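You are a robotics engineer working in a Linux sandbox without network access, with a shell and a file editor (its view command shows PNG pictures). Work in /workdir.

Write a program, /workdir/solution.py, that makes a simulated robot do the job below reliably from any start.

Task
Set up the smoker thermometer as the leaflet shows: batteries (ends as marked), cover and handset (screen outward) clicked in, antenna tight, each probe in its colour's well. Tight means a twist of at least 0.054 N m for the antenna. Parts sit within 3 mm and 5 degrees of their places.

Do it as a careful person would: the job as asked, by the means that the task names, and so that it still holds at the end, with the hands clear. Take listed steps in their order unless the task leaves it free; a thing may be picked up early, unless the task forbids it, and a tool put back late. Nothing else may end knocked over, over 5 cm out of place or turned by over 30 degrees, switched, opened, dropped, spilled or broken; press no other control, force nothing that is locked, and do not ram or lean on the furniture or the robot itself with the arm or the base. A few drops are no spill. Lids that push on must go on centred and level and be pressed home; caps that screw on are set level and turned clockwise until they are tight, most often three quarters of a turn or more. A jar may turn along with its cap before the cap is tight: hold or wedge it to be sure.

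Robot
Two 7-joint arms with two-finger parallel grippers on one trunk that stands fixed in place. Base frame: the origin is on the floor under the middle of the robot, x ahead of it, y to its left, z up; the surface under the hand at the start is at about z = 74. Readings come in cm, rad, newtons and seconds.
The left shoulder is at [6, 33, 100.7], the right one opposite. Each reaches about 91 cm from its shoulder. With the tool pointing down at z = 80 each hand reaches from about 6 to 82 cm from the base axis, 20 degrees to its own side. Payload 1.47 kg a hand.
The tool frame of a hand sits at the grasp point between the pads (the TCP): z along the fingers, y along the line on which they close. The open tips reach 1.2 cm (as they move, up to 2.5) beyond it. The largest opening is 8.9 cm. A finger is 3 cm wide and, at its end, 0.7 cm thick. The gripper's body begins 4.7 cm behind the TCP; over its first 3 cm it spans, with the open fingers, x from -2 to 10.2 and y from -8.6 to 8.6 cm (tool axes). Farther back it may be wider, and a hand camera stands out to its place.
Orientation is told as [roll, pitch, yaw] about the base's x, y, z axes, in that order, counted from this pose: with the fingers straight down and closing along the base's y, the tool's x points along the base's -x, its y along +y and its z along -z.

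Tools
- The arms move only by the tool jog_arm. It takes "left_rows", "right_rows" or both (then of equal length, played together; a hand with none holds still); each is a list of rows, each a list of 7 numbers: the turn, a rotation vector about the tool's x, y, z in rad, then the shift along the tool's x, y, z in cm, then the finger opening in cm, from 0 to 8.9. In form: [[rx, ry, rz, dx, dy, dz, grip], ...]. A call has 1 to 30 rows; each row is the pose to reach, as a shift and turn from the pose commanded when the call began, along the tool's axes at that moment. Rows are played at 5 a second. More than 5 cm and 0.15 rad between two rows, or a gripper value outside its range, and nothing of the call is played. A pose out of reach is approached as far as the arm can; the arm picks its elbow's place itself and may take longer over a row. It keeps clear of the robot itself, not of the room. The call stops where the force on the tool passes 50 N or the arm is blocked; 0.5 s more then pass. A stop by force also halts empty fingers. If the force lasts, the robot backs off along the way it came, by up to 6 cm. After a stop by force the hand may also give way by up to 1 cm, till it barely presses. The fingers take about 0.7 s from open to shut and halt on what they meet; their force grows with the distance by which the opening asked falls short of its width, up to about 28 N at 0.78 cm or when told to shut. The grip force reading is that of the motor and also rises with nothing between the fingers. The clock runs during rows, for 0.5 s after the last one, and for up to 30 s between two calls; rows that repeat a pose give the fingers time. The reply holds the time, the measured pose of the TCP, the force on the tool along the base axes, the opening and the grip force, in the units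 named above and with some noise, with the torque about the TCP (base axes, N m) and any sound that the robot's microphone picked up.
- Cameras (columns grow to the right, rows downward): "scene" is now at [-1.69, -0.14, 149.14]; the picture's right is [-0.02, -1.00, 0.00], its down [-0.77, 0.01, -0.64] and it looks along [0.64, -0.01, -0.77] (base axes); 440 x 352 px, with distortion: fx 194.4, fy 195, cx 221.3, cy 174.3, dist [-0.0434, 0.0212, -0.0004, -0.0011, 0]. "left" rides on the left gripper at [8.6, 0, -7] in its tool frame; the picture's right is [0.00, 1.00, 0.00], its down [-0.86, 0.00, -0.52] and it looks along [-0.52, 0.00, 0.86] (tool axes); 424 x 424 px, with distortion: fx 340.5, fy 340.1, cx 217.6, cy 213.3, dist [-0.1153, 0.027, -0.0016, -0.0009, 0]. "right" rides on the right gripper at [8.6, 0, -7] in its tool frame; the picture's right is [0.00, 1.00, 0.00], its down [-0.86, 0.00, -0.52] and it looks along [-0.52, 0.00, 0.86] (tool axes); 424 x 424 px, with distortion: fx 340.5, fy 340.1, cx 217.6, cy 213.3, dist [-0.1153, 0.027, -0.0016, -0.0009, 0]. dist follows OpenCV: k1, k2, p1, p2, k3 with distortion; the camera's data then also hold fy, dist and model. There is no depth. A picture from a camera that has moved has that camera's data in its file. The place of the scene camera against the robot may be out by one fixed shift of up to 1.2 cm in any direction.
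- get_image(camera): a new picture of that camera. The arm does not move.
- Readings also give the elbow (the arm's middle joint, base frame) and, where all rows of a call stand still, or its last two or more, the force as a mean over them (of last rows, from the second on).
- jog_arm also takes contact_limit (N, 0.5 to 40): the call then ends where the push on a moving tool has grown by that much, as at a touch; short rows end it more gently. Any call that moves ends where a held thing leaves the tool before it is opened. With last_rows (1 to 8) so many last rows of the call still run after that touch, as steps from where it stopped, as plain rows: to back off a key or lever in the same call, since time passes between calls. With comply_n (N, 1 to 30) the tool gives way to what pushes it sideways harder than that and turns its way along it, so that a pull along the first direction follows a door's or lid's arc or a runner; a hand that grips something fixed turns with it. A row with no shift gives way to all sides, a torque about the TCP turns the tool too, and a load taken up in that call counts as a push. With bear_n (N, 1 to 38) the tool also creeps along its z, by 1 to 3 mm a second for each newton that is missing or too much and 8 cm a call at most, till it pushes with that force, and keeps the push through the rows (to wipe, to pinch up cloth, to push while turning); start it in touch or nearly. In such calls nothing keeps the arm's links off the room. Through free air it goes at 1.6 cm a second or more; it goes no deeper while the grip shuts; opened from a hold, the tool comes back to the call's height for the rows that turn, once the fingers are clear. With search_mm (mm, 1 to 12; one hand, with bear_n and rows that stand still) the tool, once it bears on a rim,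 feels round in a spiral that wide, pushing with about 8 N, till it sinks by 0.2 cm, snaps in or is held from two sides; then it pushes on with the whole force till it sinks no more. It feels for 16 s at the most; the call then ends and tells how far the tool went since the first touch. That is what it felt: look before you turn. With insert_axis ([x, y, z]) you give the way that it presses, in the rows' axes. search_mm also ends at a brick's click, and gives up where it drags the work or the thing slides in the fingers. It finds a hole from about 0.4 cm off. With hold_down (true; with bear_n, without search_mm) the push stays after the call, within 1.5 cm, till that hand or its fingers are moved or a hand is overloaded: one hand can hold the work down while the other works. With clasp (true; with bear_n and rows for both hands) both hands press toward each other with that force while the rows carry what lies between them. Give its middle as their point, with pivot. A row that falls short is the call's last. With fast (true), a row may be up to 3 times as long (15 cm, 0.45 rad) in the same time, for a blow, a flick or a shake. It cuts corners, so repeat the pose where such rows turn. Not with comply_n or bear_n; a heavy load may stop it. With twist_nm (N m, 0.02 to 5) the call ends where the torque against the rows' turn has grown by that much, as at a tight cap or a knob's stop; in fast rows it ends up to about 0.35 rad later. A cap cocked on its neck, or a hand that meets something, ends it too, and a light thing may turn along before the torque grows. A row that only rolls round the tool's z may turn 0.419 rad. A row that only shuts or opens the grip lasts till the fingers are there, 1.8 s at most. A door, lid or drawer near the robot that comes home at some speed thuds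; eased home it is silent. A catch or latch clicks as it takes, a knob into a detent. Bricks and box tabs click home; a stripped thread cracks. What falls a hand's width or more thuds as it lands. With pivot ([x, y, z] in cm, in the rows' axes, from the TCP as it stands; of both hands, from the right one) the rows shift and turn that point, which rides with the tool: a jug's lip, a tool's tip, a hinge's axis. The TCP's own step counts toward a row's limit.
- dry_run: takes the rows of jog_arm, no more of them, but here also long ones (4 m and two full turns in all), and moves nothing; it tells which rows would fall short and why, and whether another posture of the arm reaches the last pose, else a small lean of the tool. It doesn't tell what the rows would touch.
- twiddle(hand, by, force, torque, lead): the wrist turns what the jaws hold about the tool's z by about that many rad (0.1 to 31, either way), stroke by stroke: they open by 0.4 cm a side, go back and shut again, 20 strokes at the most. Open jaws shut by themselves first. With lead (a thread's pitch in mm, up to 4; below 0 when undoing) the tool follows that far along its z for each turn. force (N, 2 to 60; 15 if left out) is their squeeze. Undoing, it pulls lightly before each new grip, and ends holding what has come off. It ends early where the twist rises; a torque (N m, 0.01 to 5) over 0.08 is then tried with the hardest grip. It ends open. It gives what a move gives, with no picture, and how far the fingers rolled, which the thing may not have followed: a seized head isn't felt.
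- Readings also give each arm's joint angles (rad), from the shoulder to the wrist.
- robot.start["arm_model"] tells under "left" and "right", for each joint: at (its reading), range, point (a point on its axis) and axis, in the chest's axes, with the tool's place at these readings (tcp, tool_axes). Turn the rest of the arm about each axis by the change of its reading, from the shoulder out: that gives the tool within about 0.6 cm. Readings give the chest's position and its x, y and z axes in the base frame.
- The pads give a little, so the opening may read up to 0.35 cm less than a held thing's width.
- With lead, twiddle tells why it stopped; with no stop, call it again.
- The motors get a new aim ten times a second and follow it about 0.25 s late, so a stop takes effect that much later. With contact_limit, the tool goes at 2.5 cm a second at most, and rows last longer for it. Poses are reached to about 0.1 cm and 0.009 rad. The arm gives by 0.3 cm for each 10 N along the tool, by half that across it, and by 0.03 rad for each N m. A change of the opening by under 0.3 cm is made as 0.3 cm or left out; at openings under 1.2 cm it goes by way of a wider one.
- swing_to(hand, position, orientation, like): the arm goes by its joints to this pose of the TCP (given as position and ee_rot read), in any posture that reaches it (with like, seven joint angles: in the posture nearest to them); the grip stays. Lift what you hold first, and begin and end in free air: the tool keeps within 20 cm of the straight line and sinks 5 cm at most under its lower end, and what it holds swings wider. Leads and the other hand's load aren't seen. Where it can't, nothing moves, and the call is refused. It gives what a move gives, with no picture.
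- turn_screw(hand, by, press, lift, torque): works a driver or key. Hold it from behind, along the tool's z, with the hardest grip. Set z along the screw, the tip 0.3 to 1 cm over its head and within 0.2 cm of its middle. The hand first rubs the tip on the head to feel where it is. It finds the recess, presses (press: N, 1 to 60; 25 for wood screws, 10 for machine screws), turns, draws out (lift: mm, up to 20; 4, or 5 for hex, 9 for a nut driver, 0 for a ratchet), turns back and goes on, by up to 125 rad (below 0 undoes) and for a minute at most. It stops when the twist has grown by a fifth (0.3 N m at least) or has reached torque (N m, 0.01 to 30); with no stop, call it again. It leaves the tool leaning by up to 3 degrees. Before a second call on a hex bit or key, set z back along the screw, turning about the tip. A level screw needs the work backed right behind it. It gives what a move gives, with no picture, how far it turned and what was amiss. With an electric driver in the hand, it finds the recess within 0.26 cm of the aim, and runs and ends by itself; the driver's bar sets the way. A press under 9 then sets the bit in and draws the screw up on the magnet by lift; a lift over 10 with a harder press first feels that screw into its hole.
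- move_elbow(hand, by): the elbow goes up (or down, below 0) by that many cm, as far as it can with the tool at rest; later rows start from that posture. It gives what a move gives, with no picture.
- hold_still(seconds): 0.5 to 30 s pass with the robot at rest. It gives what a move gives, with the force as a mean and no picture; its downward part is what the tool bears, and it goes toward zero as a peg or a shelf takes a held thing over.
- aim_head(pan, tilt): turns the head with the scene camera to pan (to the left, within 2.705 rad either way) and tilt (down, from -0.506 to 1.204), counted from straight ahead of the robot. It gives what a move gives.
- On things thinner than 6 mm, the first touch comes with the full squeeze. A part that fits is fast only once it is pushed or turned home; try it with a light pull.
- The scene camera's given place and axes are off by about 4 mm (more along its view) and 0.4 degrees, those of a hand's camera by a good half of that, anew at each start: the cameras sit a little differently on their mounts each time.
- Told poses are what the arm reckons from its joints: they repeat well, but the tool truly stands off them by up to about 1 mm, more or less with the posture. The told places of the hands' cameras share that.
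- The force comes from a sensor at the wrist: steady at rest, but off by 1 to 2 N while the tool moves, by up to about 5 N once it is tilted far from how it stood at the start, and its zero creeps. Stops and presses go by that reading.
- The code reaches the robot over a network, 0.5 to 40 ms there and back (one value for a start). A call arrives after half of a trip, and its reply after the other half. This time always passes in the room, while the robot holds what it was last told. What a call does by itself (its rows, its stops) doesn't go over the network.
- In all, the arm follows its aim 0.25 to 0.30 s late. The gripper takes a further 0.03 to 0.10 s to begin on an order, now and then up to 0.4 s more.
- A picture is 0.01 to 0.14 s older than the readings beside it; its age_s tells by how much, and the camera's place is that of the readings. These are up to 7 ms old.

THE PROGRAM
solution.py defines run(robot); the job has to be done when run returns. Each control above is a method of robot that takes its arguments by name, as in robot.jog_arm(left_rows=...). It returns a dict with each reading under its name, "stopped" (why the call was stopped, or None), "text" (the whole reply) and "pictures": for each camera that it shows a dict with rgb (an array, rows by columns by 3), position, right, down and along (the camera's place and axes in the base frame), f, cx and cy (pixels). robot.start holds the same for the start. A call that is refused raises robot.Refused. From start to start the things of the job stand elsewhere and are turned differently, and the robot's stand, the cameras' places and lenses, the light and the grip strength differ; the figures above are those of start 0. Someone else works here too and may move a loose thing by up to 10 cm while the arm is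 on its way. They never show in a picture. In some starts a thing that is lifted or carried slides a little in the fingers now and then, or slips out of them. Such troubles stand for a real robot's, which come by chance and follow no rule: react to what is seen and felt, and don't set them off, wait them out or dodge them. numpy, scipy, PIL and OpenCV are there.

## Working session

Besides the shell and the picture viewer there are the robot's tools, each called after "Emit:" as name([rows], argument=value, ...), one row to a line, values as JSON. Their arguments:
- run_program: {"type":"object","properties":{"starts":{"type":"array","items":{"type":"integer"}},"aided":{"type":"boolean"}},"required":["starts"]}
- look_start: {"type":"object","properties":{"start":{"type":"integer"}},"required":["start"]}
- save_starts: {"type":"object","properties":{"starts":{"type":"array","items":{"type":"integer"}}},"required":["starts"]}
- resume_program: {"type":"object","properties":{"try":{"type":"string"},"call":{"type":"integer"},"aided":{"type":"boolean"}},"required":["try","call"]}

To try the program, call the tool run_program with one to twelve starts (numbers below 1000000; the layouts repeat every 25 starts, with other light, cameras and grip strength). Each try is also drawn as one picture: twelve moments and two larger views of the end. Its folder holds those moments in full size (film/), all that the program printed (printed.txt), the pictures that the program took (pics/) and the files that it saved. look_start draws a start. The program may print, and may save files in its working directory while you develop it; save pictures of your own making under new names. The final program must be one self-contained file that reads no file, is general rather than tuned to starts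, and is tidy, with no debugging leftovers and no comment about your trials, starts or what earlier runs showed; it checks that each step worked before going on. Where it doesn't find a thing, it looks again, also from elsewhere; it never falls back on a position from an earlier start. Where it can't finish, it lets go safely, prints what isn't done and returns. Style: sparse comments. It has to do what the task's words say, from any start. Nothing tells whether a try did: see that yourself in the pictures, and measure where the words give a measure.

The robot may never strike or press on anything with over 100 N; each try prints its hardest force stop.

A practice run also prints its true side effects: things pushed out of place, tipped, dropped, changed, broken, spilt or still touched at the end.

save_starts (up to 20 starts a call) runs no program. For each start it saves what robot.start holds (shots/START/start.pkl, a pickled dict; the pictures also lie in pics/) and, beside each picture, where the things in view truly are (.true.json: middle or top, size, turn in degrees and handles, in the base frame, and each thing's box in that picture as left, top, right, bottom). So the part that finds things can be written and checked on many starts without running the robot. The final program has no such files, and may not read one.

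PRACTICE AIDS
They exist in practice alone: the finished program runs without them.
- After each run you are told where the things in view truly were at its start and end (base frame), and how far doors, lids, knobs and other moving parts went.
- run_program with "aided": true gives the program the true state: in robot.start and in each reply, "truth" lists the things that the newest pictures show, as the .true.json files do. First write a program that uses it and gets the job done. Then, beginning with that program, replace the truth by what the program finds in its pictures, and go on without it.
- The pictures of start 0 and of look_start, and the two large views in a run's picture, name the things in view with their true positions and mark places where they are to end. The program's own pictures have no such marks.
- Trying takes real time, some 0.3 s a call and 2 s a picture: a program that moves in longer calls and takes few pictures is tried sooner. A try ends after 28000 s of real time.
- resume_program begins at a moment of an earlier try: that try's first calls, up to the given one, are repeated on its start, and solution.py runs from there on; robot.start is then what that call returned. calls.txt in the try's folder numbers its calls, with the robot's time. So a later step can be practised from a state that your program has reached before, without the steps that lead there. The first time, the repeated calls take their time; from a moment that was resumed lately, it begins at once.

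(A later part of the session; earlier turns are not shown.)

```bash
cd /workdir && cat src/c_arm.py src/d_vision.py
```

```text
# ---------------------------------------------------------------- arms

class Chain:
    """Kinematics of one arm."""

    def __init__(self, model, chest):
        self.rest = np.array(model['at'])
        self.low, self.high = np.array(model['range']).T + [[0.02], [-0.02]]
        self.points = apply(chest, model['point'])
        self.axes = unit(np.array(model['axis']) @ chest[:3, :3].T)
        axes = Rotation.from_matrix(np.array(model['tool_axes']).T).as_matrix()
        self.tool = chest @ pose(axes, model['tcp'])
        shoulder, elbow, wrist = self.points[[0, 3, 5]]
        self.shoulder = shoulder
        self.length = np.linalg.norm(elbow - shoulder) + np.linalg.norm(wrist - elbow)
        offset = apply(inv(self.tool), wrist)
        self.wrist_back, self.wrist_out = -offset[2], np.hypot(*offset[:2])

    def forward(self, q):
        R, p = np.eye(3), np.zeros(3)
        axes, points = np.empty((2, 7, 3))
        for i in range(7):
            axes[i], points[i] = R @ self.axes[i], R @ self.points[i] + p
            R = R @ rot(self.axes[i] * (q[i] - self.rest[i]))
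            p = points[i] - R @ self.points[i]
        T = pose(R, p) @ self.tool
        return T, np.vstack([np.cross(axes, T[:3, 3] - points).T, 20 * axes.T]), points

    def inverse(self, q, goal, steps=25):
        for _ in range(steps):
            T, J, _ = self.forward(q)
            miss = np.r_[goal[:3, 3] - T[:3, 3], 20 * rotvec(goal @ inv(T))]
            if np.linalg.norm(miss) < 0.02:
                break
            dq = J.T @ np.linalg.solve(J @ J.T + 0.5 * np.eye(6), miss)
            q = np.clip(q + dq * min(1, 0.5 / abs(dq).max()), self.low, self.high)
        return q, np.linalg.norm(miss)

    def slack(self, T):
        """How much farther the arm could stretch with the tool at T."""
        d = apply(inv(T), self.shoulder)
        return self.length - np.hypot(np.hypot(*d[:2]) - self.wrist_out, d[2] + self.wrist_back)

    def guess(self, T):
        d = T[:3, 3] - 20 * T[:3, 2] - self.shoulder
        bearing = np.arctan2(d[1], d[0])
        x = rot(np.cross(T[:3, 2], -Z)) @ T[:3, 0]
        roll = (np.arctan2(x[1], x[0]) - bearing + np.pi) % (2 * np.pi) - np.pi
        sense = np.sign(self.axes[0, 2])
        return np.array([bearing * sense, 0.3, 0, 1.5, 0, 1.2, -roll * sense])

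    def posture(self, T):
        """Joint angles for T with the elbow up, or None."""
        if self.slack(T) < 0.8:
            return None
        seed = self.guess(T)
        for roll in (seed[6], -seed[6] if abs(seed[6]) > 2 else 0):
            q = self.inverse(np.r_[seed[:6], np.clip(roll, -2.7, 2.7)], T)[0]
            for _ in range(4):
                idle = np.linalg.svd(self.forward(q)[1])[2][-1]
                if abs(idle[2]) > 0.15 and abs(q[2]) > 0.02:
                    q = self.inverse(q - idle * np.clip(q[2] / idle[2], -0.4, 0.4), T)[0]
            q, miss = self.inverse(q, T)
            if miss < 0.1:
                return q
        return None

    def links(self, q):
        """Boxes round the forearm and the wrist."""
        points = self.forward(q)[2]
        out = []
        for a, b in ((points[3], points[5]), (points[5], points[6])):
            span = boxes((-4, np.linalg.norm(b - a) + 4, -5, 5, -5, 5))
            out.append(moved(frame(b - a, Z + 0.01 * X, a), span))
        return np.vstack(out)


class Arm:
    def __init__(self, bot, side):
        self.bot, self.side = bot, side
        start = bot.last
        chest = pose(np.array(start['chest axes']).T, start['chest position'])
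        self.chain = Chain(start['arm_model'][side], chest)
        self.aim = self.pose
        self.grip = OPEN
        self.part = self.gripped = self.gripped_width = None
        self.camera = inv(self.pose) @ camera_pose(start['pictures'][side])
        self.gains = np.ones(3)
        self.home = pose(pointing_down(np.pi), self.chain.shoulder + [24, 0.24 * self.chain.shoulder[1], 8])

    def read(self, name):
        return np.array(self.bot.last[f'{self.side}_{name}'], float)

    @property
    def pose(self):
        roll, pitch, yaw = self.read('ee_rot')
        return pose(pointing_down(yaw, pitch, roll), self.read('position'))

    @property
    def width(self):
        return float(self.read('grip_width'))

    @property
    def joints(self):
        return self.read('joint angles')

    def solids(self, T):
        load = moved(self.part.held, self.part.shape) if self.part else boxes()
        return moved(T, np.vstack([gripper(round(self.width, 1)), load]))

    def command(self, name, **arguments):
        reply = self.bot.call(name, **arguments)
        if self.part and reply['stopped'] and 'as was asked' not in reply['stopped']:
            self.bot.call('hold_still', seconds=0.5)
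        if self.part and abs(self.width - self.gripped) > 0.5:
            self.aim = self.pose
            raise Slipped(f'the {self.part.name} slipped')
        return reply

    def play(self, poses, **options):
        """Runs through the poses; tells whether it got to the end."""
        for k in range(0, len(poses), 30):
            batch, origin = poses[k:k + 30], self.aim
            rows = [[*rotvec(T), *T[:3, 3], self.grip] for T in inv(origin) @ np.array(batch)]
            reply = self.command('jog_arm', **{f'{self.side}_rows': np.array(rows).tolist()}, **options)
            self.aim = batch[-1]
            if reply['stopped']:
                way, now = self.aim[:3, 3] - origin[:3, 3], self.pose
                if 'contact_limit' in options and angle_between(origin, self.aim) < 0.01:
                    along = unit(way) * (unit(way) @ (now[:3, 3] - origin[:3, 3]))
                    self.aim = shift(along) @ origin
                else:
                    self.aim = now
                return False
        return True

    def line(self, goal, step=2.5, rest=0, **options):
        start = self.aim
        way, spin = goal[:3, 3] - start[:3, 3], rotvec(goal @ inv(start))
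        n = int(max(1, np.ceil(np.linalg.norm(way) / step), np.ceil(np.linalg.norm(spin) / 0.12)))
        poses = [pose(rot(spin * u) @ start[:3, :3], start[:3, 3] + way * u) for u in np.arange(1, n + 1) / n]
        return self.play(poses + [goal] * rest, **options)

    def exactly(self, goal):
        """The aim that brings the tool to a near goal, given how far it stands off its present aim."""
        return goal @ inv(self.pose) @ self.aim

    def step(self, way, **options):
        return self.line(shift(way) @ self.aim, **options)

    def touch(self, goal, force=2.5, step=0.2):
        """Moves to the goal unless it meets something, twice at the same place; tells whether it did."""
        met = None
        for _ in range(4):
            if self.line(goal, step, contact_limit=force):
                return False
            if met is not None and distance(met, self.pose) < 0.15:
                break
            met = self.pose
        return True

    def lower(self, depth):
        """Goes down, slowly at both ends, till it meets something; tells whether it did."""
        stages = [(1.4, 0.2), (depth - 2.6, 0.45), (1.2, 0.2)] if depth > 3.5 else [(depth, 0.2)]
        return any(self.touch(raised(self.aim, -way), 2.5 if step < 0.3 else 3.5, step) for way, step in stages)

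    def back_off(self, way=4.5):
        self.line(self.aim @ shift(-way * Z), step=1.2)

    def set_grip(self, width):
        if width != self.grip:
            self.grip = width
            self.play([self.aim])

    def press(self, force, depth):
        """Pushes down, yielding sideways, till a click, that force or that depth; tells whether it clicked."""
        start, zero = self.aim, self.read('force')
        outward = unit((start[:3, 3] - self.chain.shoulder) * [1, 1, 0])
        offset, clicks = np.zeros(3), self.bot.clicks
        for _ in range(14):
            felt = self.read('force') - zero
            if felt[2] > force - 1 or start[2, 3] - self.pose[2, 3] > depth or self.bot.clicks > clicks:
                break
            more = min(force - felt[2] + 0.5, 6 if felt[2] > 1.5 else 4)
            offset += [0.03 * felt[0], 0.03 * felt[1], -0.07 * more]
            # The arm's give carries the tool outward under load.
            creep = 0.026 * (max(felt[2], 0) + (more if felt[2] > 1.5 else more / 2))
            self.play([shift(offset - creep * outward) @ start] * 3)
        self.line(pose(start[:3, :3], self.pose[:3, 3]), rest=1)
        return self.bot.clicks > clicks

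    def joint_path(self, q0, q1):
        n = int(max(2, np.ceil(abs(q1 - q0)[:6].max() / 0.05), np.ceil(abs(q1 - q0)[6] / 0.1)))
        return q0 + (q1 - q0) * np.linspace(0, 1, n + 1)[:, None]

    def clearance(self, qs, obstacles):
        return min(gap(np.vstack([self.solids(self.chain.forward(q)[0]), self.chain.links(q)]), obstacles)
                   for q in qs)

    def swing(self, goal, q):
        turned = Rotation.from_matrix(goal[:3, :3] @ DOWN).as_euler('xyz')
        try:
            reply = self.command('swing_to', hand=self.side, position=goal[:3, 3].tolist(),
                                 orientation=turned.tolist(), like=q.tolist())
        except self.bot.robot.Refused:
            return False
        self.aim = self.pose if reply['stopped'] else goal
        return not reply['stopped']

    def above(self, T, rise, level):
        """T raised, drawn in as far as the reach needs, and with the tool upright if level."""
        R = T[:3, :3]
        if level:
            tilt = np.cross(R[:, 2], -Z)
            R = rot(unit(tilt) * np.arccos(np.clip(-R[2, 2], -1, 1))) @ R
        out = pose(R, T[:3, 3] + rise * Z)
        inward = unit((self.chain.shoulder - T[:3, 3]) * [1, 1, 0])
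        for _ in range(30):
            if self.chain.slack(out) > 1.5:
                break
            out = shift(inward) @ out
        return out

    def travel(self, goal):
        """Goes to the goal through free air."""
        self.bot.make_room(self)
        if distance(goal, self.aim) < 2.5 and angle_between(goal, self.aim) < 0.15:
            self.line(self.exactly(goal), step=0.8, rest=1)
            return
        obstacles = self.bot.obstacles(self)
        q_goal = self.chain.posture(goal)
        if q_goal is None:
            raise Trouble('a pose is out of reach')
        routes = [(0, 0, False), (0, 5, False), (5, 0, False), (5, 5, False), (11, 11, False),
                  (4, 4, True), (11, 11, True), (20, 20, True)]
        for leave, arrive, level in routes:
            stops = [self.above(T, rise, level) for T, rise in ((self.aim, leave), (goal, arrive)) if rise]
            qs = [self.joints] + [self.chain.posture(T) for T in stops] + [q_goal]
            if leave and not level:
                qs[1] = self.chain.inverse(self.joints, stops[0])[0]
            if any(q is None for q in qs):
                continue
            need = min(2.0, self.clearance([qs[0], qs[-1]], obstacles) - 0.3)
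            if any(self.clearance(self.joint_path(a, b), obstacles) < need for a, b in zip(qs, qs[1:])):
                continue
            if all(self.swing(T, q) for T, q in zip(stops + [goal], qs[1:])):
                return
        raise Trouble('found no free way for the arm')

    def picture(self):
        data = self.bot.robot.get_image(camera=self.side)['pictures'][self.side]
        return View(data, self)


# ---------------------------------------------------------------- pictures

def camera_pose(data):
    axes = Rotation.from_matrix(np.c_[data['right'], data['down'], data['along']]).as_matrix()
    return pose(axes, data['position'])


class View:
    """A picture from a hand's camera."""

    def __init__(self, data, arm):
        self.arm, self.width, self.tool = arm, arm.width, arm.pose
        self.raw = cv2.GaussianBlur(np.asarray(data['rgb'], np.float32), (0, 0), 0.6)
        self.size = np.array(self.raw.shape[1::-1])
        self.focal = np.array([data['f'], data.get('fy', data['f'])], float)
        self.centre = np.array([data['cx'], data['cy']], float)
        self.dist = np.array(data.get('dist', np.zeros(5)), float)

    @property
    def pose(self):
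        return self.tool @ self.arm.camera

    @property
    def rgb(self):
        return self.raw * self.arm.gains.astype(np.float32)

    def pixels(self, Q):
        """Pixels of points in the camera's frame."""
        xy = np.clip(Q[..., :2] / np.maximum(Q[..., 2:], 0.1), -1.3, 1.3)
        k1, k2, p1, p2, k3 = self.dist
        r2 = (xy ** 2).sum(-1, keepdims=True)
        bent = xy * (1 + r2 * (k1 + r2 * (k2 + r2 * k3)) + 2 * (xy @ [p2, p1])[..., None]) + r2 * [p2, p1]
        return self.centre + self.focal * bent

    def project(self, P):
        return self.pixels(apply(inv(self.pose), P))

    def within(self, uv, margin=4):
        return ((uv >= margin) & (uv < self.size - 1 - margin)).all(-1)

    def rays(self, uv):
        K = np.array([[self.focal[0], 0, self.centre[0]], [0, self.focal[1], self.centre[1]], [0, 0, 1]])
        xy = cv2.undistortPoints(np.asarray(uv, float).reshape(-1, 1, 2), K, self.dist)[:, 0]
        return unit(np.c_[xy, np.ones(len(xy))] @ self.pose[:3, :3].T)

    def at_height(self, uv, z):
        eye, rays = self.pose[:3, 3], self.rays(uv)
        return eye + rays * ((z - eye[2]) / np.minimum(rays[:, 2], -0.05))[:, None]

    def sees(self, P, blocks):
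        blocks = np.vstack([blocks, moved(self.tool, fingers(self.width))])
        return self.within(self.project(P)) & ~hidden(P, self.pose[:3, 3], blocks)

    def colours(self, P):
        return sample(self.rgb, self.project(P))

    def mask(self, tone):
        hsv = cv2.cvtColor(self.rgb, cv2.COLOR_RGB2HSV)
        hsv[..., 0] = (hsv[..., 0] + 30) % 360 - 30
        return np.any([cv2.inRange(hsv, np.float32(low), np.float32(high)) for low, high in SHADES[tone]], 0)

    def shows(self, mask, P):
        return sample(mask.astype(np.float32), self.project(P))

    def hull(self, P):
        """The mask of the pixels that a convex thing covers."""
        mask = np.zeros(self.raw.shape[:2], np.uint8)
        Q = apply(inv(self.pose), P)
        Q = Q[Q[:, 2] > 1]
        if len(Q) > 2:
            cv2.fillConvexPoly(mask, cv2.convexHull(np.round(self.pixels(Q)).astype(np.int32)), 1)
        return mask.view(bool)

    def paint(self, B, grow=2):
        """The same for boxes, together with the fingers."""
        grid = np.array(list(product(np.linspace(-1, 1, 6), repeat=3)))
        B = np.vstack([B, moved(self.tool, fingers(self.width))])
        mask = np.any([self.hull(b[3] + (grid * b[4]) @ b[:3]) for b in B], 0)
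        return cv2.dilate(mask.view(np.uint8), np.ones((2 * grow + 1,) * 2, np.uint8)) > 0


def filled(mask):
    out = mask.astype(np.uint8)
    cv2.drawContours(out, cv2.findContours(out, cv2.RETR_EXTERNAL, cv2.CHAIN_APPROX_SIMPLE)[0], -1, 1, -1)
    return out > 0


def blobs(mask, least):
    """The patches of a mask, each as its own mask, its middle and its area."""
    mask = cv2.morphologyEx(filled(mask).view(np.uint8), cv2.MORPH_OPEN, np.ones((3, 3), np.uint8))
    _, labels, stats, middles = cv2.connectedComponentsWithStats(mask)
    return [(labels == i, middles[i], stats[i, 4]) for i in np.argsort(-stats[:, 4]) if i and stats[i, 4] >= least]


def crossing(eyes, rays):
    """The point nearest to the rays, and how far they miss it."""
    across = [np.eye(3) - np.outer(ray, ray) for ray in rays]
    point = np.linalg.lstsq(np.vstack(across), np.concatenate([A @ e for A, e in zip(across, eyes)]), rcond=None)[0]
    return point, max(np.linalg.norm(A @ (point - e)) for A, e in zip(across, eyes))


def sample(image, uv):
    uv = np.asarray(uv, np.float32)
    flat = uv.reshape(-1, uv.shape[-2], 2)
    out = cv2.remap(image, flat, None, cv2.INTER_LINEAR, borderMode=cv2.BORDER_REPLICATE)
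    return out.reshape(uv.shape[:-1] + image.shape[2:])


# ---------------------------------------------------------------- fitting shapes to edges

def hull_edges(piece, C, focal):
    """Points on the outline of a convex piece with their tangents and outward directions."""
    Q = apply(C, piece.points)
    if Q[:, 2].min() < 1.5:
        return None
    flat = Q[:, :2] / Q[:, 2:] * focal
    a = cv2.convexHull(flat.astype(np.float32), returnPoints=False)[:, 0]
    b = np.roll(a, -1)
    side = flat[b] - flat[a]
    length = np.linalg.norm(side, axis=1) + 1e-9
    ends = np.cumsum(length)
    n = int(np.clip(ends[-1] / piece.spacing, 10, 300))
    s = (np.arange(n) + 0.5) / n * ends[-1]
    before, k, after = (np.searchsorted(ends, (s + d) % ends[-1]) for d in (-2, 0, 2))
    keep = (unit(side[before]) * unit(side[after])).sum(1) > 0.7
    keep &= ~(piece.mute[a[k]] & piece.mute[b[k]])
    k, u = k[keep], 1 - ((ends[k] - s) / length[k])[keep]
    near, far = (1 - u) / Q[a[k], 2], u / Q[b[k], 2]
    tangent = piece.points[b[k]] - piece.points[a[k]]
    P = piece.points[a[k]] + tangent * (far / (near + far))[:, None]
    return np.stack([P, unit(tangent), unit(P - piece.points.mean(0))], 1), flat[a]


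def band_edges(band, eye):
    """The same for the side of a cylinder round the z axis."""
    mid, half = np.arctan2(eye[1], eye[0]), np.arccos(min(band.radius / np.hypot(*eye[:2]), 1))
    rows = []
    for angle in (mid - half, mid + half):
        out = np.array([np.cos(angle), np.sin(angle), 0])
        rows += [(band.radius * out + z * Z, Z, out) for z in np.linspace(band.z0 + 0.3, band.z1 - 0.3, 10)]
    for angle in mid + half * np.linspace(-0.45, 0.45, 5):
        out = np.array([np.cos(angle), np.sin(angle), 0])
        rows += [(band.radius * out + z * Z, np.cross(Z, out), s * Z) for z, s in ((band.z0, -1), (band.z1, 1))]
    return np.array(rows)


def outline(view, body, C, blocks):
    """The visible edge points of a body at C in the camera's frame, each with its piece's tone."""
    eye, edges, rings = inv(C)[:3, 3], [], []
    for piece in body.pieces:
        if isinstance(piece, Band):
            edges.append((piece, band_edges(piece, eye)))
        elif piece.normal is None or unit(eye - piece.points.mean(0)) @ piece.normal > 0.3:
            found = hull_edges(piece, C, view.focal)
            if found:
                edges.append((piece, found[0]))
                if piece.normal is None:
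                    rings.append((piece, found[1]))
    rows = [np.zeros((0, 4, 3))]
    for piece, E in edges:
        Q = apply(C, E[:, 0])
        keep = view.within(view.pixels(Q))
        for other, ring in rings:
            if other is not piece and getattr(piece, 'normal', 0) is None and other.tone == piece.tone:
                side = unit(np.roll(ring, -1, 0) - ring)
                d = (Q[:, :2] / Q[:, 2:] * view.focal)[:, None] - ring
                keep &= (side[:, 0] * d[..., 1] - side[:, 1] * d[..., 0]).min(1) < -2
        tone = np.broadcast_to(unit(np.array(TONES[piece.tone], float)), (len(E), 1, 3))
        rows.append(np.concatenate([E, tone], 1)[keep])
    E = np.concatenate(rows)
    return E[~hidden(E[:, 0], eye, np.vstack([body.blocks, moved(inv(C), blocks)]))] if len(E) else E


def steps(view, image, E, C, reach):
    """The edge points' pixels and normals, and the step in colour at each distance s along the normals."""
    uv, along, out = (view.pixels(apply(C, E[:, 0] + 0.01 * d)) for d in (0, E[:, 1], E[:, 2]))
    tangent = unit(along - uv)
    normal = tangent[:, ::-1] * [1, -1]
    normal *= np.sign((normal * (out - uv)).sum(1))[:, None]
    s = np.arange(-reach - 1, reach + 1.01, 0.5)
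    line = uv[:, None] + s[:, None] * normal[:, None]
    profile = sum(sample(image, line + k * tangent[:, None]) for k in (-1.5, 0, 1.5)) / 3
    drop = profile[:, :-2] - profile[:, 2:]
    drop = (drop[:, :-2] + 2 * drop[:, 1:-1] + drop[:, 2:]) / 4
    drop = np.where(E[:, 3].any(1)[:, None], (drop * E[:, None, 3]).sum(2), np.linalg.norm(drop, axis=2))
    return uv, normal, s[2:-2], drop


def trace(view, image, E, C, reach):
    """Looks across each edge point for the step in colour: its pixel, the normal and the strength."""
    uv, normal, s, drop = steps(view, image, E, C, reach)
    i = np.argmax((drop * (1 - 0.4 * (s / reach) ** 2))[:, 1:-1], 1) + 1
    k = np.arange(len(i))
    i = np.clip(i - 1 + np.argmax([drop[k, i + d] for d in (-1, 0, 1)], 0), 1, len(s) - 2)
    a, b, c = (drop[k, i + d] for d in (-1, 0, 1))
    offset = s[i] + 0.25 * (a - c) / np.minimum(a - 2 * b + c, -1e-6)
    found = (b >= a) & (b >= c) & (b > 3)
    return uv + np.where(found, offset, 0)[:, None] * normal, normal, np.minimum(b / 12, 1) * found


def align(targets, place, spread, reaches):
    """Finds the parameters x for which the bodies' outlines lie on the pictures' edges.

    A target is a view, a body and what may hide it; place(x) gives each body in its camera's frame.
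    Returns x and, for each target, how many points were looked for and how many were met."""
    spread = np.asarray(spread, float)
    x = np.zeros(len(spread))
    images = [view.rgb for view, _, _ in targets]
    covers = [moved(inv(view.pose), blocks) for view, _, blocks in targets]
    for reach in reaches:
        marks = []
        for (view, body, _), image, blocks, C in zip(targets, images, covers, place(x)):
            E = outline(view, body, C, blocks)
            marks.append((view, E[:, 0], *trace(view, image, E, C, reach)) if len(E) else None)
        if not any(marks):
            return x, np.zeros((len(targets), 2))

        def misses(x):
            return np.concatenate([((m[0].pixels(apply(C, m[1])) - m[2]) * m[3]).sum(1)
                                   for m, C in zip(marks, place(x)) if m])

        strength = np.concatenate([m[4] for m in marks if m])
        r = misses(x)
        J = np.stack([(misses(x + 1e-3 * d) - r) / 1e-3 for d in np.diag(spread)], 1)
        y = np.zeros(len(x))
        for scale in np.geomspace(reach / 2, max(reach / 6, 0.45), 6):
            w = strength / (1 + ((r + J @ y) / scale) ** 2)
            y = np.linalg.solve(J.T @ (J * w[:, None]) + np.eye(len(x)), -J.T @ (w * r) - x / spread)
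        x = x + y * spread
    met = iter((abs(r + J @ y) < 1.1) & (strength > 0))
    return x, np.array([(len(m[1]), sum(next(met) for _ in m[1])) if m else (0, 0) for m in marks], float)


def nudged(T, x, pivot):
    return pivot @ pose(rot(x[3:6]), x[:3]) @ inv(pivot) @ T


def fit(views, body, T, spread, blocks, reaches=(8, 5, 3, 2), pivot=None):
    """Refines a body's pose. The spread tells how far it may shift and turn in the pivot's frame."""
    pivot = shift(T[:3, 3]) if pivot is None else pivot
    targets = [(v, body, np.vstack([blocks, moved(v.tool, fingers(v.width))])) for v in views]
    cameras = [inv(v.pose) for v in views]
    x, counts = align(targets, lambda x: [C @ nudged(T, x, pivot) for C in cameras], spread, reaches)
    return nudged(T, x, pivot), counts


def agreement(counts, least=12):
    """The share of the outline that was met."""
    looked, met = np.reshape(counts, (-1, 2)).sum(0)
    return met / max(looked, least)
```

```bash
cd /workdir && cat src/e_parts.py src/f_recognition.py
```

```text
# ---------------------------------------------------------------- parts

Grasp = namedtuple('Grasp', 'tool width opening cost')
NEUTRAL, ORANGE = (0.3, 0.33, 0.37), (0.63, 0.27, 0.1)
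SPINS = [turn(a * DEG * Z) for a in range(0, 360, 10)]


def pinch(tip, direction, closing, width, spare, cost):
    """The grasp that has the middle of the fingertips at tip."""
    tool = frame(np.cross(closing, direction), direction, tip - tip_reach(width) * direction)
    return Grasp(tool, width, min(width + spare, OPEN), cost)


def end_grasps(width, heights, spare):
    """Grasps from the upper end of a rod; the fingers' lowest corner comes to one of the heights."""
    return [pinch((z + 1.5 * np.sin(tilt * DEG)) * Z, rot(tilt * DEG * Y) @ -Z, side * Y, width, spare,
                  tilt / 25 + rank / 2)
            for rank, z in enumerate(heights) for tilt in (0, 8, 16, 24, 32) for side in (1, -1)]


def cross_grasps(width, z0, z1, tilts, spares):
    """Grasps across the stretch of a rod from z0 to z1."""
    out, line = [], np.outer(np.arange(z0, z1, 0.05), Z)
    for tilt, offset, side, spare in product(tilts, np.arange(-7, 8) * 0.4, (1, -1), spares):
        direction = rot(tilt * DEG * Y) @ -X
        tip = ((z0 + z1) / 2 + offset) * Z - (0.42 - 1.5 * abs(np.sin(tilt * DEG))) * X
        grasp = pinch(tip, direction, side * Y, width, spare, 0)
        Q = apply(inv(grasp.tool), line)
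        pinched = line[(abs(Q[:, 0]) < 1.5) & (Q[:, 2] < tip_reach(width)), 2]
        if len(pinched) > 16:
            cost = abs(pinched.mean() - (z0 + z1) / 2) / 2 + 30 / len(pinched) + 0.5 * (spare < max(spares))
            out.append(grasp._replace(cost=cost))
    return out


def length_grasps(length):
    """Grasps of a lying rod by its two ends."""
    return [pinch(-depth * X + offset * Y, -X, side * Z, length, spare, 2 + abs(offset) + 0.5 * (spare < 1.5) - depth)
            for depth, offset, side, spare in product((0.45, 0.28), (0, 0.5, -0.5, 1, -1), (1, -1), (1.6, 0.8))]


def box_grasps(middle, half, costs, bite, tilts, spares, overhang=0.1):
    """Grasps of a box; costs holds the pairs of an approach direction and a closing axis."""
    out = []
    for (straight, closing), cost in costs.items():
        straight, closing = np.array(straight), np.array(closing)
        across = np.cross(straight, closing)
        depth, length, width = (half @ abs(a) for a in (straight, across, 2 * closing))
        room = int(max(length - 1.5 + overhang, 0) / 0.8)
        for k, tilt, side, spare in product(range(-room, room + 1), tilts, (1, -1), spares):
            reach = min(bite - depth, depth - 0.3 - 1.5 * abs(np.sin(tilt * DEG)))
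            direction = rot(tilt * DEG * closing) @ straight
            tip = middle + reach * straight + 0.8 * k * across
            if length < 1.5:
                tip = tip + 0.5 * bite * np.tan(tilt * DEG) * np.cross(closing, straight)
            out.append(pinch(tip, direction, side * closing, width, spare,
                             cost + abs(k) / 2 + abs(tilt) / 25 + 0.5 * (spare < max(spares))))
    return out


class Part:
    """A loose part.

    core: the corners of the piece by whose tone it is found; shape: boxes round it; rests: the ways
    it may lie, the safest first; flip_axes: half turns that leave the core as it is; marks: points,
    with the way they face and their colour, that tell those flips apart; turns: turns about z that
    change nothing; seat: its place in the dock's frame; entry and rim: its height over the seat when
    it has gone in freely and when it has missed; play: how far it may be off and still go in."""
    turns, marks, round, large = [np.eye(4)], [], False, False

    def __init__(self, name, seat, lead):
        self.name, self.seat, self.lead = name, seat, np.array(lead, float)
        self.place = self.holder = self.held = None
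        self.guesses, self.views, self.failed, self.done = [], [], [], False
        self.middle = (self.core.min(0) + self.core.max(0)) / 2
        self.flips = [shift(self.middle) @ turn(np.pi * axis) @ shift(-self.middle) for axis in self.flip_axes]

    @property
    def pose(self):
        return self.holder.aim @ self.held if self.holder else self.place

    def levelled(self, T):
        """The same pose, for a round part with its y axis level."""
        if not self.round:
            return T
        y = np.cross(Z, T[:3, 2]) if abs(T[2, 2]) < 0.995 else Y
        return frame(np.cross(y, T[:3, 2]), T[:3, 2], T[:3, 3])


class Battery(Part):
    """Its z axis points to the white plus end."""
    tone, round, turns, flip_axes = 'green', True, SPINS, [0 * Y, Y]
    core = lathe((0.7, -2.5), (0.7, 1.0))
    shape = boxes((-0.7, 0.7, -0.7, 0.7, -2.5, 2.5))
    body = Body([Band(0.7, -2.5, 1.0, 'green'), Band(0.7, 1.0, 2.45, 'any')], boxes())
    marks = [(p, unit(p * [1, 1, 0]), NEUTRAL) for p in lathe((0.7, 1.4), (0.7, 1.7), (0.7, 2.0))]
    rests = [rot(90 * DEG * Y)]
    grasps = cross_grasps(1.4, -2.4, 2.4, (0, 8, -8, 18, -18, 30, -30, 45, -45), (1.5, 0.6)) + length_grasps(5.0)
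    entry, rim, play = 0.55, 1.5, 0.14


class Cover(Part):
    """Its x axis is the long one and its tab points along z."""
    tone, large, turns, flip_axes = 'dark', True, [np.eye(4), turn(np.pi * Z)], [0 * X, X]
    shape = boxes((-5, 5, -3, 3, -0.1, 0.1), (-1.7, 1.7, -0.7, 0.7, 0.1, 1.4),
                  (4.2, 4.55, -2.55, 2.55, -0.8, -0.1), (-4.55, -4.2, -2.55, 2.55, -0.8, -0.1))
    core = corners(shape)[0]
    body = Body([solid(P, 'any' if i == 1 else 'dark') for i, P in enumerate(corners(shape))], shape)
    rests = [np.eye(3), rot(25 * DEG * X), rot(-25 * DEG * X)]
    grasps = (box_grasps(0.75 * Z, shape[1, 4], {((0, 0, -1), (0, 1, 0)): 0, ((0, 0, -1), (1, 0, 0)): 1},
                         1.0, (0, 8, -8, 16, -16), (2.4, 1.2))
              + box_grasps(0 * Z, np.array([4, 3, 1.0]), {((0, 0, 1), (0, 1, 0)): 2}, 1.4, (0,), (2.4,)))
    entry, rim, play = 0.13, 0.72, 0.14


class Antenna(Part):
    """Its origin is at the threaded end."""
    tone, round, turns, flip_axes = 'dark', True, SPINS, [0 * Y, Y]
    core = lathe((0.63, 0), (0.63, 7.8))
    shape = boxes((-0.9, 0.9, -0.9, 0.9, 0, 2.3), (-0.63, 0.63, -0.63, 0.63, 2.3, 7.8))
    body = Body([solid(lathe((0.9, 0), (0.9, 2.2), (0.63, 2.7)), 'dark', None, 4),
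                 solid(lathe((0.63, 2.2), (0.63, 7.2), (0.4, 7.8)), 'dark', None, 4)], boxes())
    rests = [rot(93 * DEG * Y), np.eye(3)]
    grasps = end_grasps(1.27, (4.4, 3.2), 2.2) + cross_grasps(1.27, 2.8, 7.2, (-30, -45, -60), (1.5,))
    entry, rim, play = 0.5, 0.9, 0.18


class Probe(Part):
    """Its origin is at the needle's point."""
    round, turns, flip_axes = True, SPINS, [0 * Y, Y]
    core = lathe((0.45, 8.8), (0.75, 9.0), (0.75, 11.7), (0.5, 12.1))
    shape = boxes((-0.75, 0.75, -0.75, 0.75, 8.8, 12.1), (-0.2, 0.2, -0.2, 0.2, 0, 8.8))
    rests = [rot(86 * DEG * Y), np.eye(3)]
    grasps = end_grasps(1.5, (9.4,), 1.2) + cross_grasps(1.5, 9, 11.7, (0, -15, -30, -45), (1.5,))
    entry, rim, play = 0.0, 8.8, 0.3

    def __init__(self, colour):
        super().__init__(f'{colour} probe', shift(WELLS[colour] - 8.8 * Z), (4.5, -22.5, 10.8))
        self.tone = colour
        self.guesses = [shift([4.5, -16.5 - 4 * k, 0.4]) for k in range(4)]
        needle = solid(lathe((0.02, 0), (0.2, 0.8), (0.2, 8.8)), 'any', lambda P: P[:, 2] > 8, 4)
        self.body = Body([solid(self.core, colour, None, 4), needle], boxes((-0.55, 0.55, -0.55, 0.55, 9, 11.7)))


class Handset(Part):
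    """Its screen faces -x and lies toward +z, above the buttons."""
    tone, large, flip_axes = 'orange', True, [0 * X, X, Y, Z]
    shape = boxes((-0.9, 0.9, -2.8, 2.8, -3.9, 3.9))
    core = chamfered(shape, 0.2)
    body = Body([solid(core, 'orange')], boxes())
    marks = [(np.array([x, y, z]), np.sign(x) * X, NEUTRAL if x < 0 < z else ORANGE)
             for x in (-0.9, 0.9) for y in (-0.8, 0.8) for z in (-2.2, -1.9, 1.9, 2.2)]
    rests = [rot(90 * DEG * Y), np.eye(3), rot(90 * DEG * X)]
    grasps = box_grasps(0 * Z, shape[0, 4], {
        (tuple(s * d), tuple(c)): cost for s in (1, -1) for d, c, cost in (
            (X, Y, 0), (Z, Y, 0), (X, Z, 1.5), (Z, X, 1), (Y, X, 1))}, 1.7, (0, 12, -12, 24, -24), (2.2, 1.0))
    grasps += box_grasps(0 * Z, shape[0, 4], {((s, 0, 0), (0, 1, 0)): 3 for s in (1, -1)}, 1.1, (0, 12, -12), (0.8,), 1.7)
    entry, rim, play = 0.15, 1.5, 0.13


# ---------------------------------------------------------------- recognising things

def spot_dock(view):
    """The dock's pose, from the coloured wells, or None."""
    height = TABLE_Z + BOARD_THICKNESS + TOWER_TOP
    seen = {tone: [view.at_height(b[1], height)[0] for b in blobs(view.mask(tone), 20)[:12]] for tone in WELLS}
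    best, most = None, 0.5
    for first, second in (('green', 'blue'), ('red', 'green')):
        for a, b, yaw in product(seen[first], seen[second], (0, -0.12, 0.12)):
            if abs(np.linalg.norm(a - b) - np.linalg.norm(WELLS[first] - WELLS[second])) < 0.7:
                T = frame(rot(yaw * Z) @ np.cross(a - b, Z), Z, a) @ shift(-WELLS[first])
                T, counts = fit([view], dock_body(False), T, (2, 2, 0.002, 0.002, 0.002, 0.2), boxes(),
                                (14, 10, 6, 3, 2))
                if agreement(counts, 80) > most:
                    best, most = T, agreement(counts, 80)
    return best


def calibrate(arm, views, dock):
    """Fits the dock and the camera's seat on the hand to several pictures at once."""
    targets = [(v, dock_body(), moved(v.tool, fingers(v.width))) for v in views]

    def place(x):
        camera = arm.camera @ pose(rot(x[9:]), x[6:9])
        return [inv(v.tool @ camera) @ nudged(dock, x, dock) for v in views]

    spread = (1, 1, 0.002, 0.002, 0.002, 0.05, 0.4, 0.4, 0.6, 0.006, 0.006, 0.006)
    x, counts = align(targets, place, spread, (14, 10, 6, 3, 2, 2))
    if agreement(counts) < 0.6:
        raise Trouble('the dock looks different from different sides')
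    arm.camera = arm.camera @ pose(rot(x[9:]), x[6:9])
    return nudged(dock, x, dock)


def balance(arm, views, dock):
    """Sets the camera's gains so that the dock's deck is a fixed grey."""
    P = apply(dock, list(product(np.linspace(-1, 2, 4), np.r_[-11:2, 8:12], [DECK])))
    blocks = moved(dock, DOCK_TOP)
    arm.gains = arm.gains * 70 / np.median(np.vstack([v.colours(P)[v.sees(P, blocks)] for v in views]), 0)


def plus_side(views, dock, slot):
    """Which way along y the mark in a slot has its plus end: the end that is not green."""
    blocks, votes = moved(dock, np.vstack([DOCK_BASE, DOCK_TOP])), 0.0
    P = apply(dock, [(slot, y, BAY_FLOOR + 0.02) for y in (3.3, 5.75)])
    for view in views:
        votes += (view.sees(P, blocks) * (2 * view.shows(view.mask('green'), P) - 1)) @ [1, -1]
    return 1 if votes > 0 else -1


def spot_leaflet(views, board):
    """The pose of the leaflet that stands behind the board, or None."""
    def rim(by):
        foot = [(x, -14.1 + by, 0) for x in np.linspace(-20, 20, 21)]
        return apply(LEAFLET_FACE, foot + [(s * (21 - by), y, 0) for s in (1, -1) for y in range(-13, -6)])

    tries = np.array([board @ pose(rot(yaw * DEG * Z), (x, y, -BOARD_THICKNESS)) for x, y, yaw in product(
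        np.arange(22.5, 38, 0.7), np.arange(-16, 17, 1.0), range(-14, 15, 2))])
    blocks, scores = moved(board, np.vstack([FLOORS[:1], DOCK_TOP, FIXTURES])), np.zeros(len(tries))
    for view in views:
        usable = ~view.paint(blocks)
        paper = view.mask('paper') & usable
        inside, outside = (rim(by) @ tries[:, :3, :3].transpose(0, 2, 1) + tries[:, None, :3, 3] for by in (0.6, -0.8))
        both = view.within(view.project(inside)) & view.within(view.project(outside))
        scores += (both * view.shows(paper, inside) * view.shows(usable & ~paper, outside)).sum(1)
    tent = [(x, y, z) for y in (-21, 21) for x, z in ((-9.65, 0), (9.65, 0), (0, 26.5))]
    T, counts = fit(views, Body([solid(tent, 'paper')], boxes()), tries[scores.argmax()],
                    (1, 1, 0.002, 0.002, 0.002, 0.05), blocks)
    return T if counts[:, 1].sum() > 25 else None


def overlap(part, T, sightings):
    """How well the core's outline covers the patches that were seen."""
    shared = whole = 0
    for view, blob, usable in sightings:
        covered = view.hull(apply(T, part.core)) & usable
        shared += np.count_nonzero(covered & blob)
        whole += np.count_nonzero(covered | blob)
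    return shared / max(whole, 1)


def mismatch(part, T, views, blocks):
    """How far the colours at a part's marks are from what they should be."""
    misses = []
    for view in views:
        points, normals, colours = map(np.array, zip(*part.marks))
        P = apply(T, points)
        facing = (normals @ T[:3, :3].T * unit(view.pose[:3, 3] - P)).sum(1) > 0.3
        rgb = view.colours(P)
        dimness = 1 - rgb.max(1) / (1.2 * view.colours(apply(T, [part.middle])).max() + 1)
        miss = abs(rgb / (rgb.sum(1, keepdims=True) + 1) - colours).sum(1) + 0.3 * np.maximum(dimness, 0)
        misses += list(np.minimum(miss, 0.4)[facing & view.sees(P, blocks)])
    return np.mean(misses) if misses else 0.15


def likeness(part, T, counts, views, blocks):
    """From 0 to 1: how well both the edges and the tone bear out a fitted pose."""
    P = apply(T, part.middle + np.vstack([k * (part.core - part.middle) for k in (0.3, 0.55, 0.8)]))
    tones = np.concatenate([v.shows(filled(v.mask(part.tone)), P)[v.sees(P, blocks)] for v in views])
    return agreement(counts) * min(1, 1.2 * tones.sum() / max(len(tones), 5))


def rough_poses(part, views, usable, spot):
    """Poses that roughly explain the patches of the part's tone near a spot."""
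    size, options = np.ptp(part.core, axis=0).max(), []
    for view, mask in zip(views, usable):
        eye = view.pose[:3, 3]
        found = [(view, blob, mask, view.rays(middle)[0])
                 for blob, middle, _ in blobs(view.mask(part.tone) & mask, 40)[:12]]
        options.append([f for f in found if np.linalg.norm(np.cross(f[3], spot - eye)) < 4 + size / 2])
    pairs = []
    for seen in product(*options):
        point, miss = crossing([f[0].pose[:3, 3] for f in seen], [f[3] for f in seen])
        if miss < 0.4 + size / 6 and point[2] > TABLE_Z - 1.5:
            pairs.append((np.linalg.norm(point - spot), point, [f[:3] for f in seen]))
    poses = []
    for (_, point, sightings), rest in product(sorted(pairs, key=lambda p: p[0])[:2], part.rests):
        under = -((corners(part.shape) - part.middle) @ rest[2]).min()
        points = [point] + [np.mean([view.at_height(view.project(point), floor + under)[0] for view in views], 0)
                            for floor in (TABLE_Z, TABLE_Z + BOARD_THICKNESS)]
        yaws = [0] if part.round and rest[2, 2] > 0.99 else range(0, 180, 12)
        tries = [pose(rot(yaw * DEG * Z) @ rest, p) @ shift(-part.middle) for yaw in yaws for p in points]
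        poses.append(max(((overlap(part, T, sightings), T) for T in tries), key=lambda p: p[0]))
    return [T for score, T in sorted(poses, key=lambda p: -p[0])[:4] if score > 0.3]


def refine(part, T, views, blocks, reaches=(14, 9, 5, 3, 2), spread=(1, 1, 1, 0.25, 0.25, 0.25)):
    """The fitted pose of a loose part and its likeness."""
    pivot = shift(apply(T, part.middle))
    if part.round and T[2, 2] > 0.995:
        spread = (*spread[:3], 0.003, 0.003, 0.003)
    T, counts = fit(views, part.body, T, spread, blocks, reaches, pivot)
    return part.levelled(T), likeness(part, T, counts, views, blocks)


def settled(part, T, view, blocks, floors):
    """The pose laid exactly flat where it nearly rests on a floor, and then fitted to one close picture."""
    middle, P = apply(T, part.middle), corners(part.shape).reshape(-1, 3)
    up = np.eye(3)[abs(T[2, :3]).argmax()] * np.sign(T[2, abs(T[2, :3]).argmax()])
    flat = shift(middle) @ turn(np.cross(T[:3, :3] @ up, Z)) @ shift(-middle) @ T
    for floor in floors[:, 3, 2] + floors[:, 4, 2]:
        F = raised(flat, floor - apply(flat, P)[:, 2].min())
        if np.linalg.norm(apply(F, P) - apply(T, P), axis=1).max() < 0.22:
            T = F
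    return refine(part, T, [view], blocks, (3, 2), (0.05, 0.05, 0.001, 0.0003, 0.0003, 0.02))[0]


def best_flip(part, T, views, blocks, floors):
    """The likeliest of the poses that share the core's outline, and its likeness."""
    results = []
    for k, flip in enumerate(part.flips):
        F, score = refine(part, T @ flip, views, blocks, (6, 3, 2), (0.4, 0.4, 0.4, 0.1, 0.1, 0.1))
        afloat = np.clip(abs(gap(moved(F, part.shape), np.vstack([blocks, floors]))) - 0.15, 0, 1)
        doubt = 4 * mismatch(part, F, views, blocks) if part.marks else 0.5 * afloat
        results.append((score - doubt + 0.06 * F[2, 2] - 0.01 * k, F, score))
    return max(results, key=lambda r: r[0])[1:]


def recognise(part, views, spot, guesses, blocks, floors, lookalikes):
    """The pose of the part near the spot, or None."""
    fits = [refine(part, T, views, blocks, (6, 4, 2), (0.4, 0.4, 0.2, 0.1, 0.1, 0.1)) for T in guesses]
    fits = [(F, score) for (F, score), T in zip(fits, guesses) if score > 0.62 and distance(F, T) < 1]
    if fits and not part.marks:
        return max(fits, key=lambda f: f[1])[0]
    if not fits:
        usable = [~view.paint(lookalikes) for view in views]
        fits = [refine(part, T, views, blocks) for T in rough_poses(part, views, usable, spot)]
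    if not fits:
        return None
    T, score = best_flip(part, max(fits, key=lambda f: f[1])[0], views, blocks, floors)
    return T if score > 0.52 and apply(T, corners(part.shape))[..., 2].min() > TABLE_Z - 0.7 else None


def slides(sideways):
    """The ways a part may move between flat pads: down, sideways, a swing, and the camera's error across."""
    sinkings = np.arange(-3, 40) * 0.04
    rest = [(0, a) for a in np.arange(-20, 21) * 0.025] + [(x, 0) for x in np.arange(-12, 13) * 0.05 if sideways]
    moves = np.array([(d, x, a, y) for d, (x, a), y in product(sinkings, rest, (0, -0.08, 0.08))])
    return moves, (moves != 0) @ [0.08, 0.1, 0.15, 0] + abs(moves) @ [0.12, 0.25, 0.8, 0.1]


def held_pose(part, view, blocks):
    """A held part's pose in the tool's frame, or None where the picture doesn't bear any out."""
    C = inv(view.arm.camera) @ part.held
    E = outline(view, part.body, C, moved(inv(view.pose), np.vstack([blocks, moved(view.tool, fingers(view.width))])))
    if len(E) < 5:
        return part.held
    if part.large:
        E[:, 3] = 0
    uv, normal, s, drop = steps(view, 32 * np.sqrt(view.rgb), E, C, 45)
    telling = (abs(normal[:, 1]) > 0.85) | part.large
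    if telling.sum() < 8:
        return part.held
    drop = drop[telling]
    peaks = np.clip((drop - 3) / 12, 0, 1) * (drop >= np.roll(drop, 1, 1)) * (drop >= np.roll(drop, -1, 1))
    strength = np.max([np.roll(peaks, k, 1) * (1 - (k / 9) ** 2) for k in range(-8, 9)], 0)
    moves, doubts = slides(part.large)
    down, pads = unit(-view.tool[2, :3] * [1, 0, 1]), 1.5 * Z
    R = Rotation.from_rotvec(np.outer(moves[:, 2], Y)).as_matrix()
    p = pads - R @ pads + moves[:, [0, 1, 3]] @ [down, np.cross(Y, down), Y]
    P = apply(part.held, E[telling, 0]) @ R.transpose(0, 2, 1) + p[:, None]
    across = ((view.pixels(apply(inv(view.arm.camera), P)) - uv[telling]) * normal[telling]).sum(2)
    support = np.mean([np.interp(d, s, row, 0, 0) for d, row in zip(across.T, strength)], 0)
    k = np.argmax(support - doubts)
    held_pose.info = (*moves[k, :3], support[k], support[(moves[:, :3] == 0).all(1)].max(), telling.sum())
    return pose(R[k], p[k] * [1, 0, 1]) @ part.held if support[k] > 0.35 else None
```

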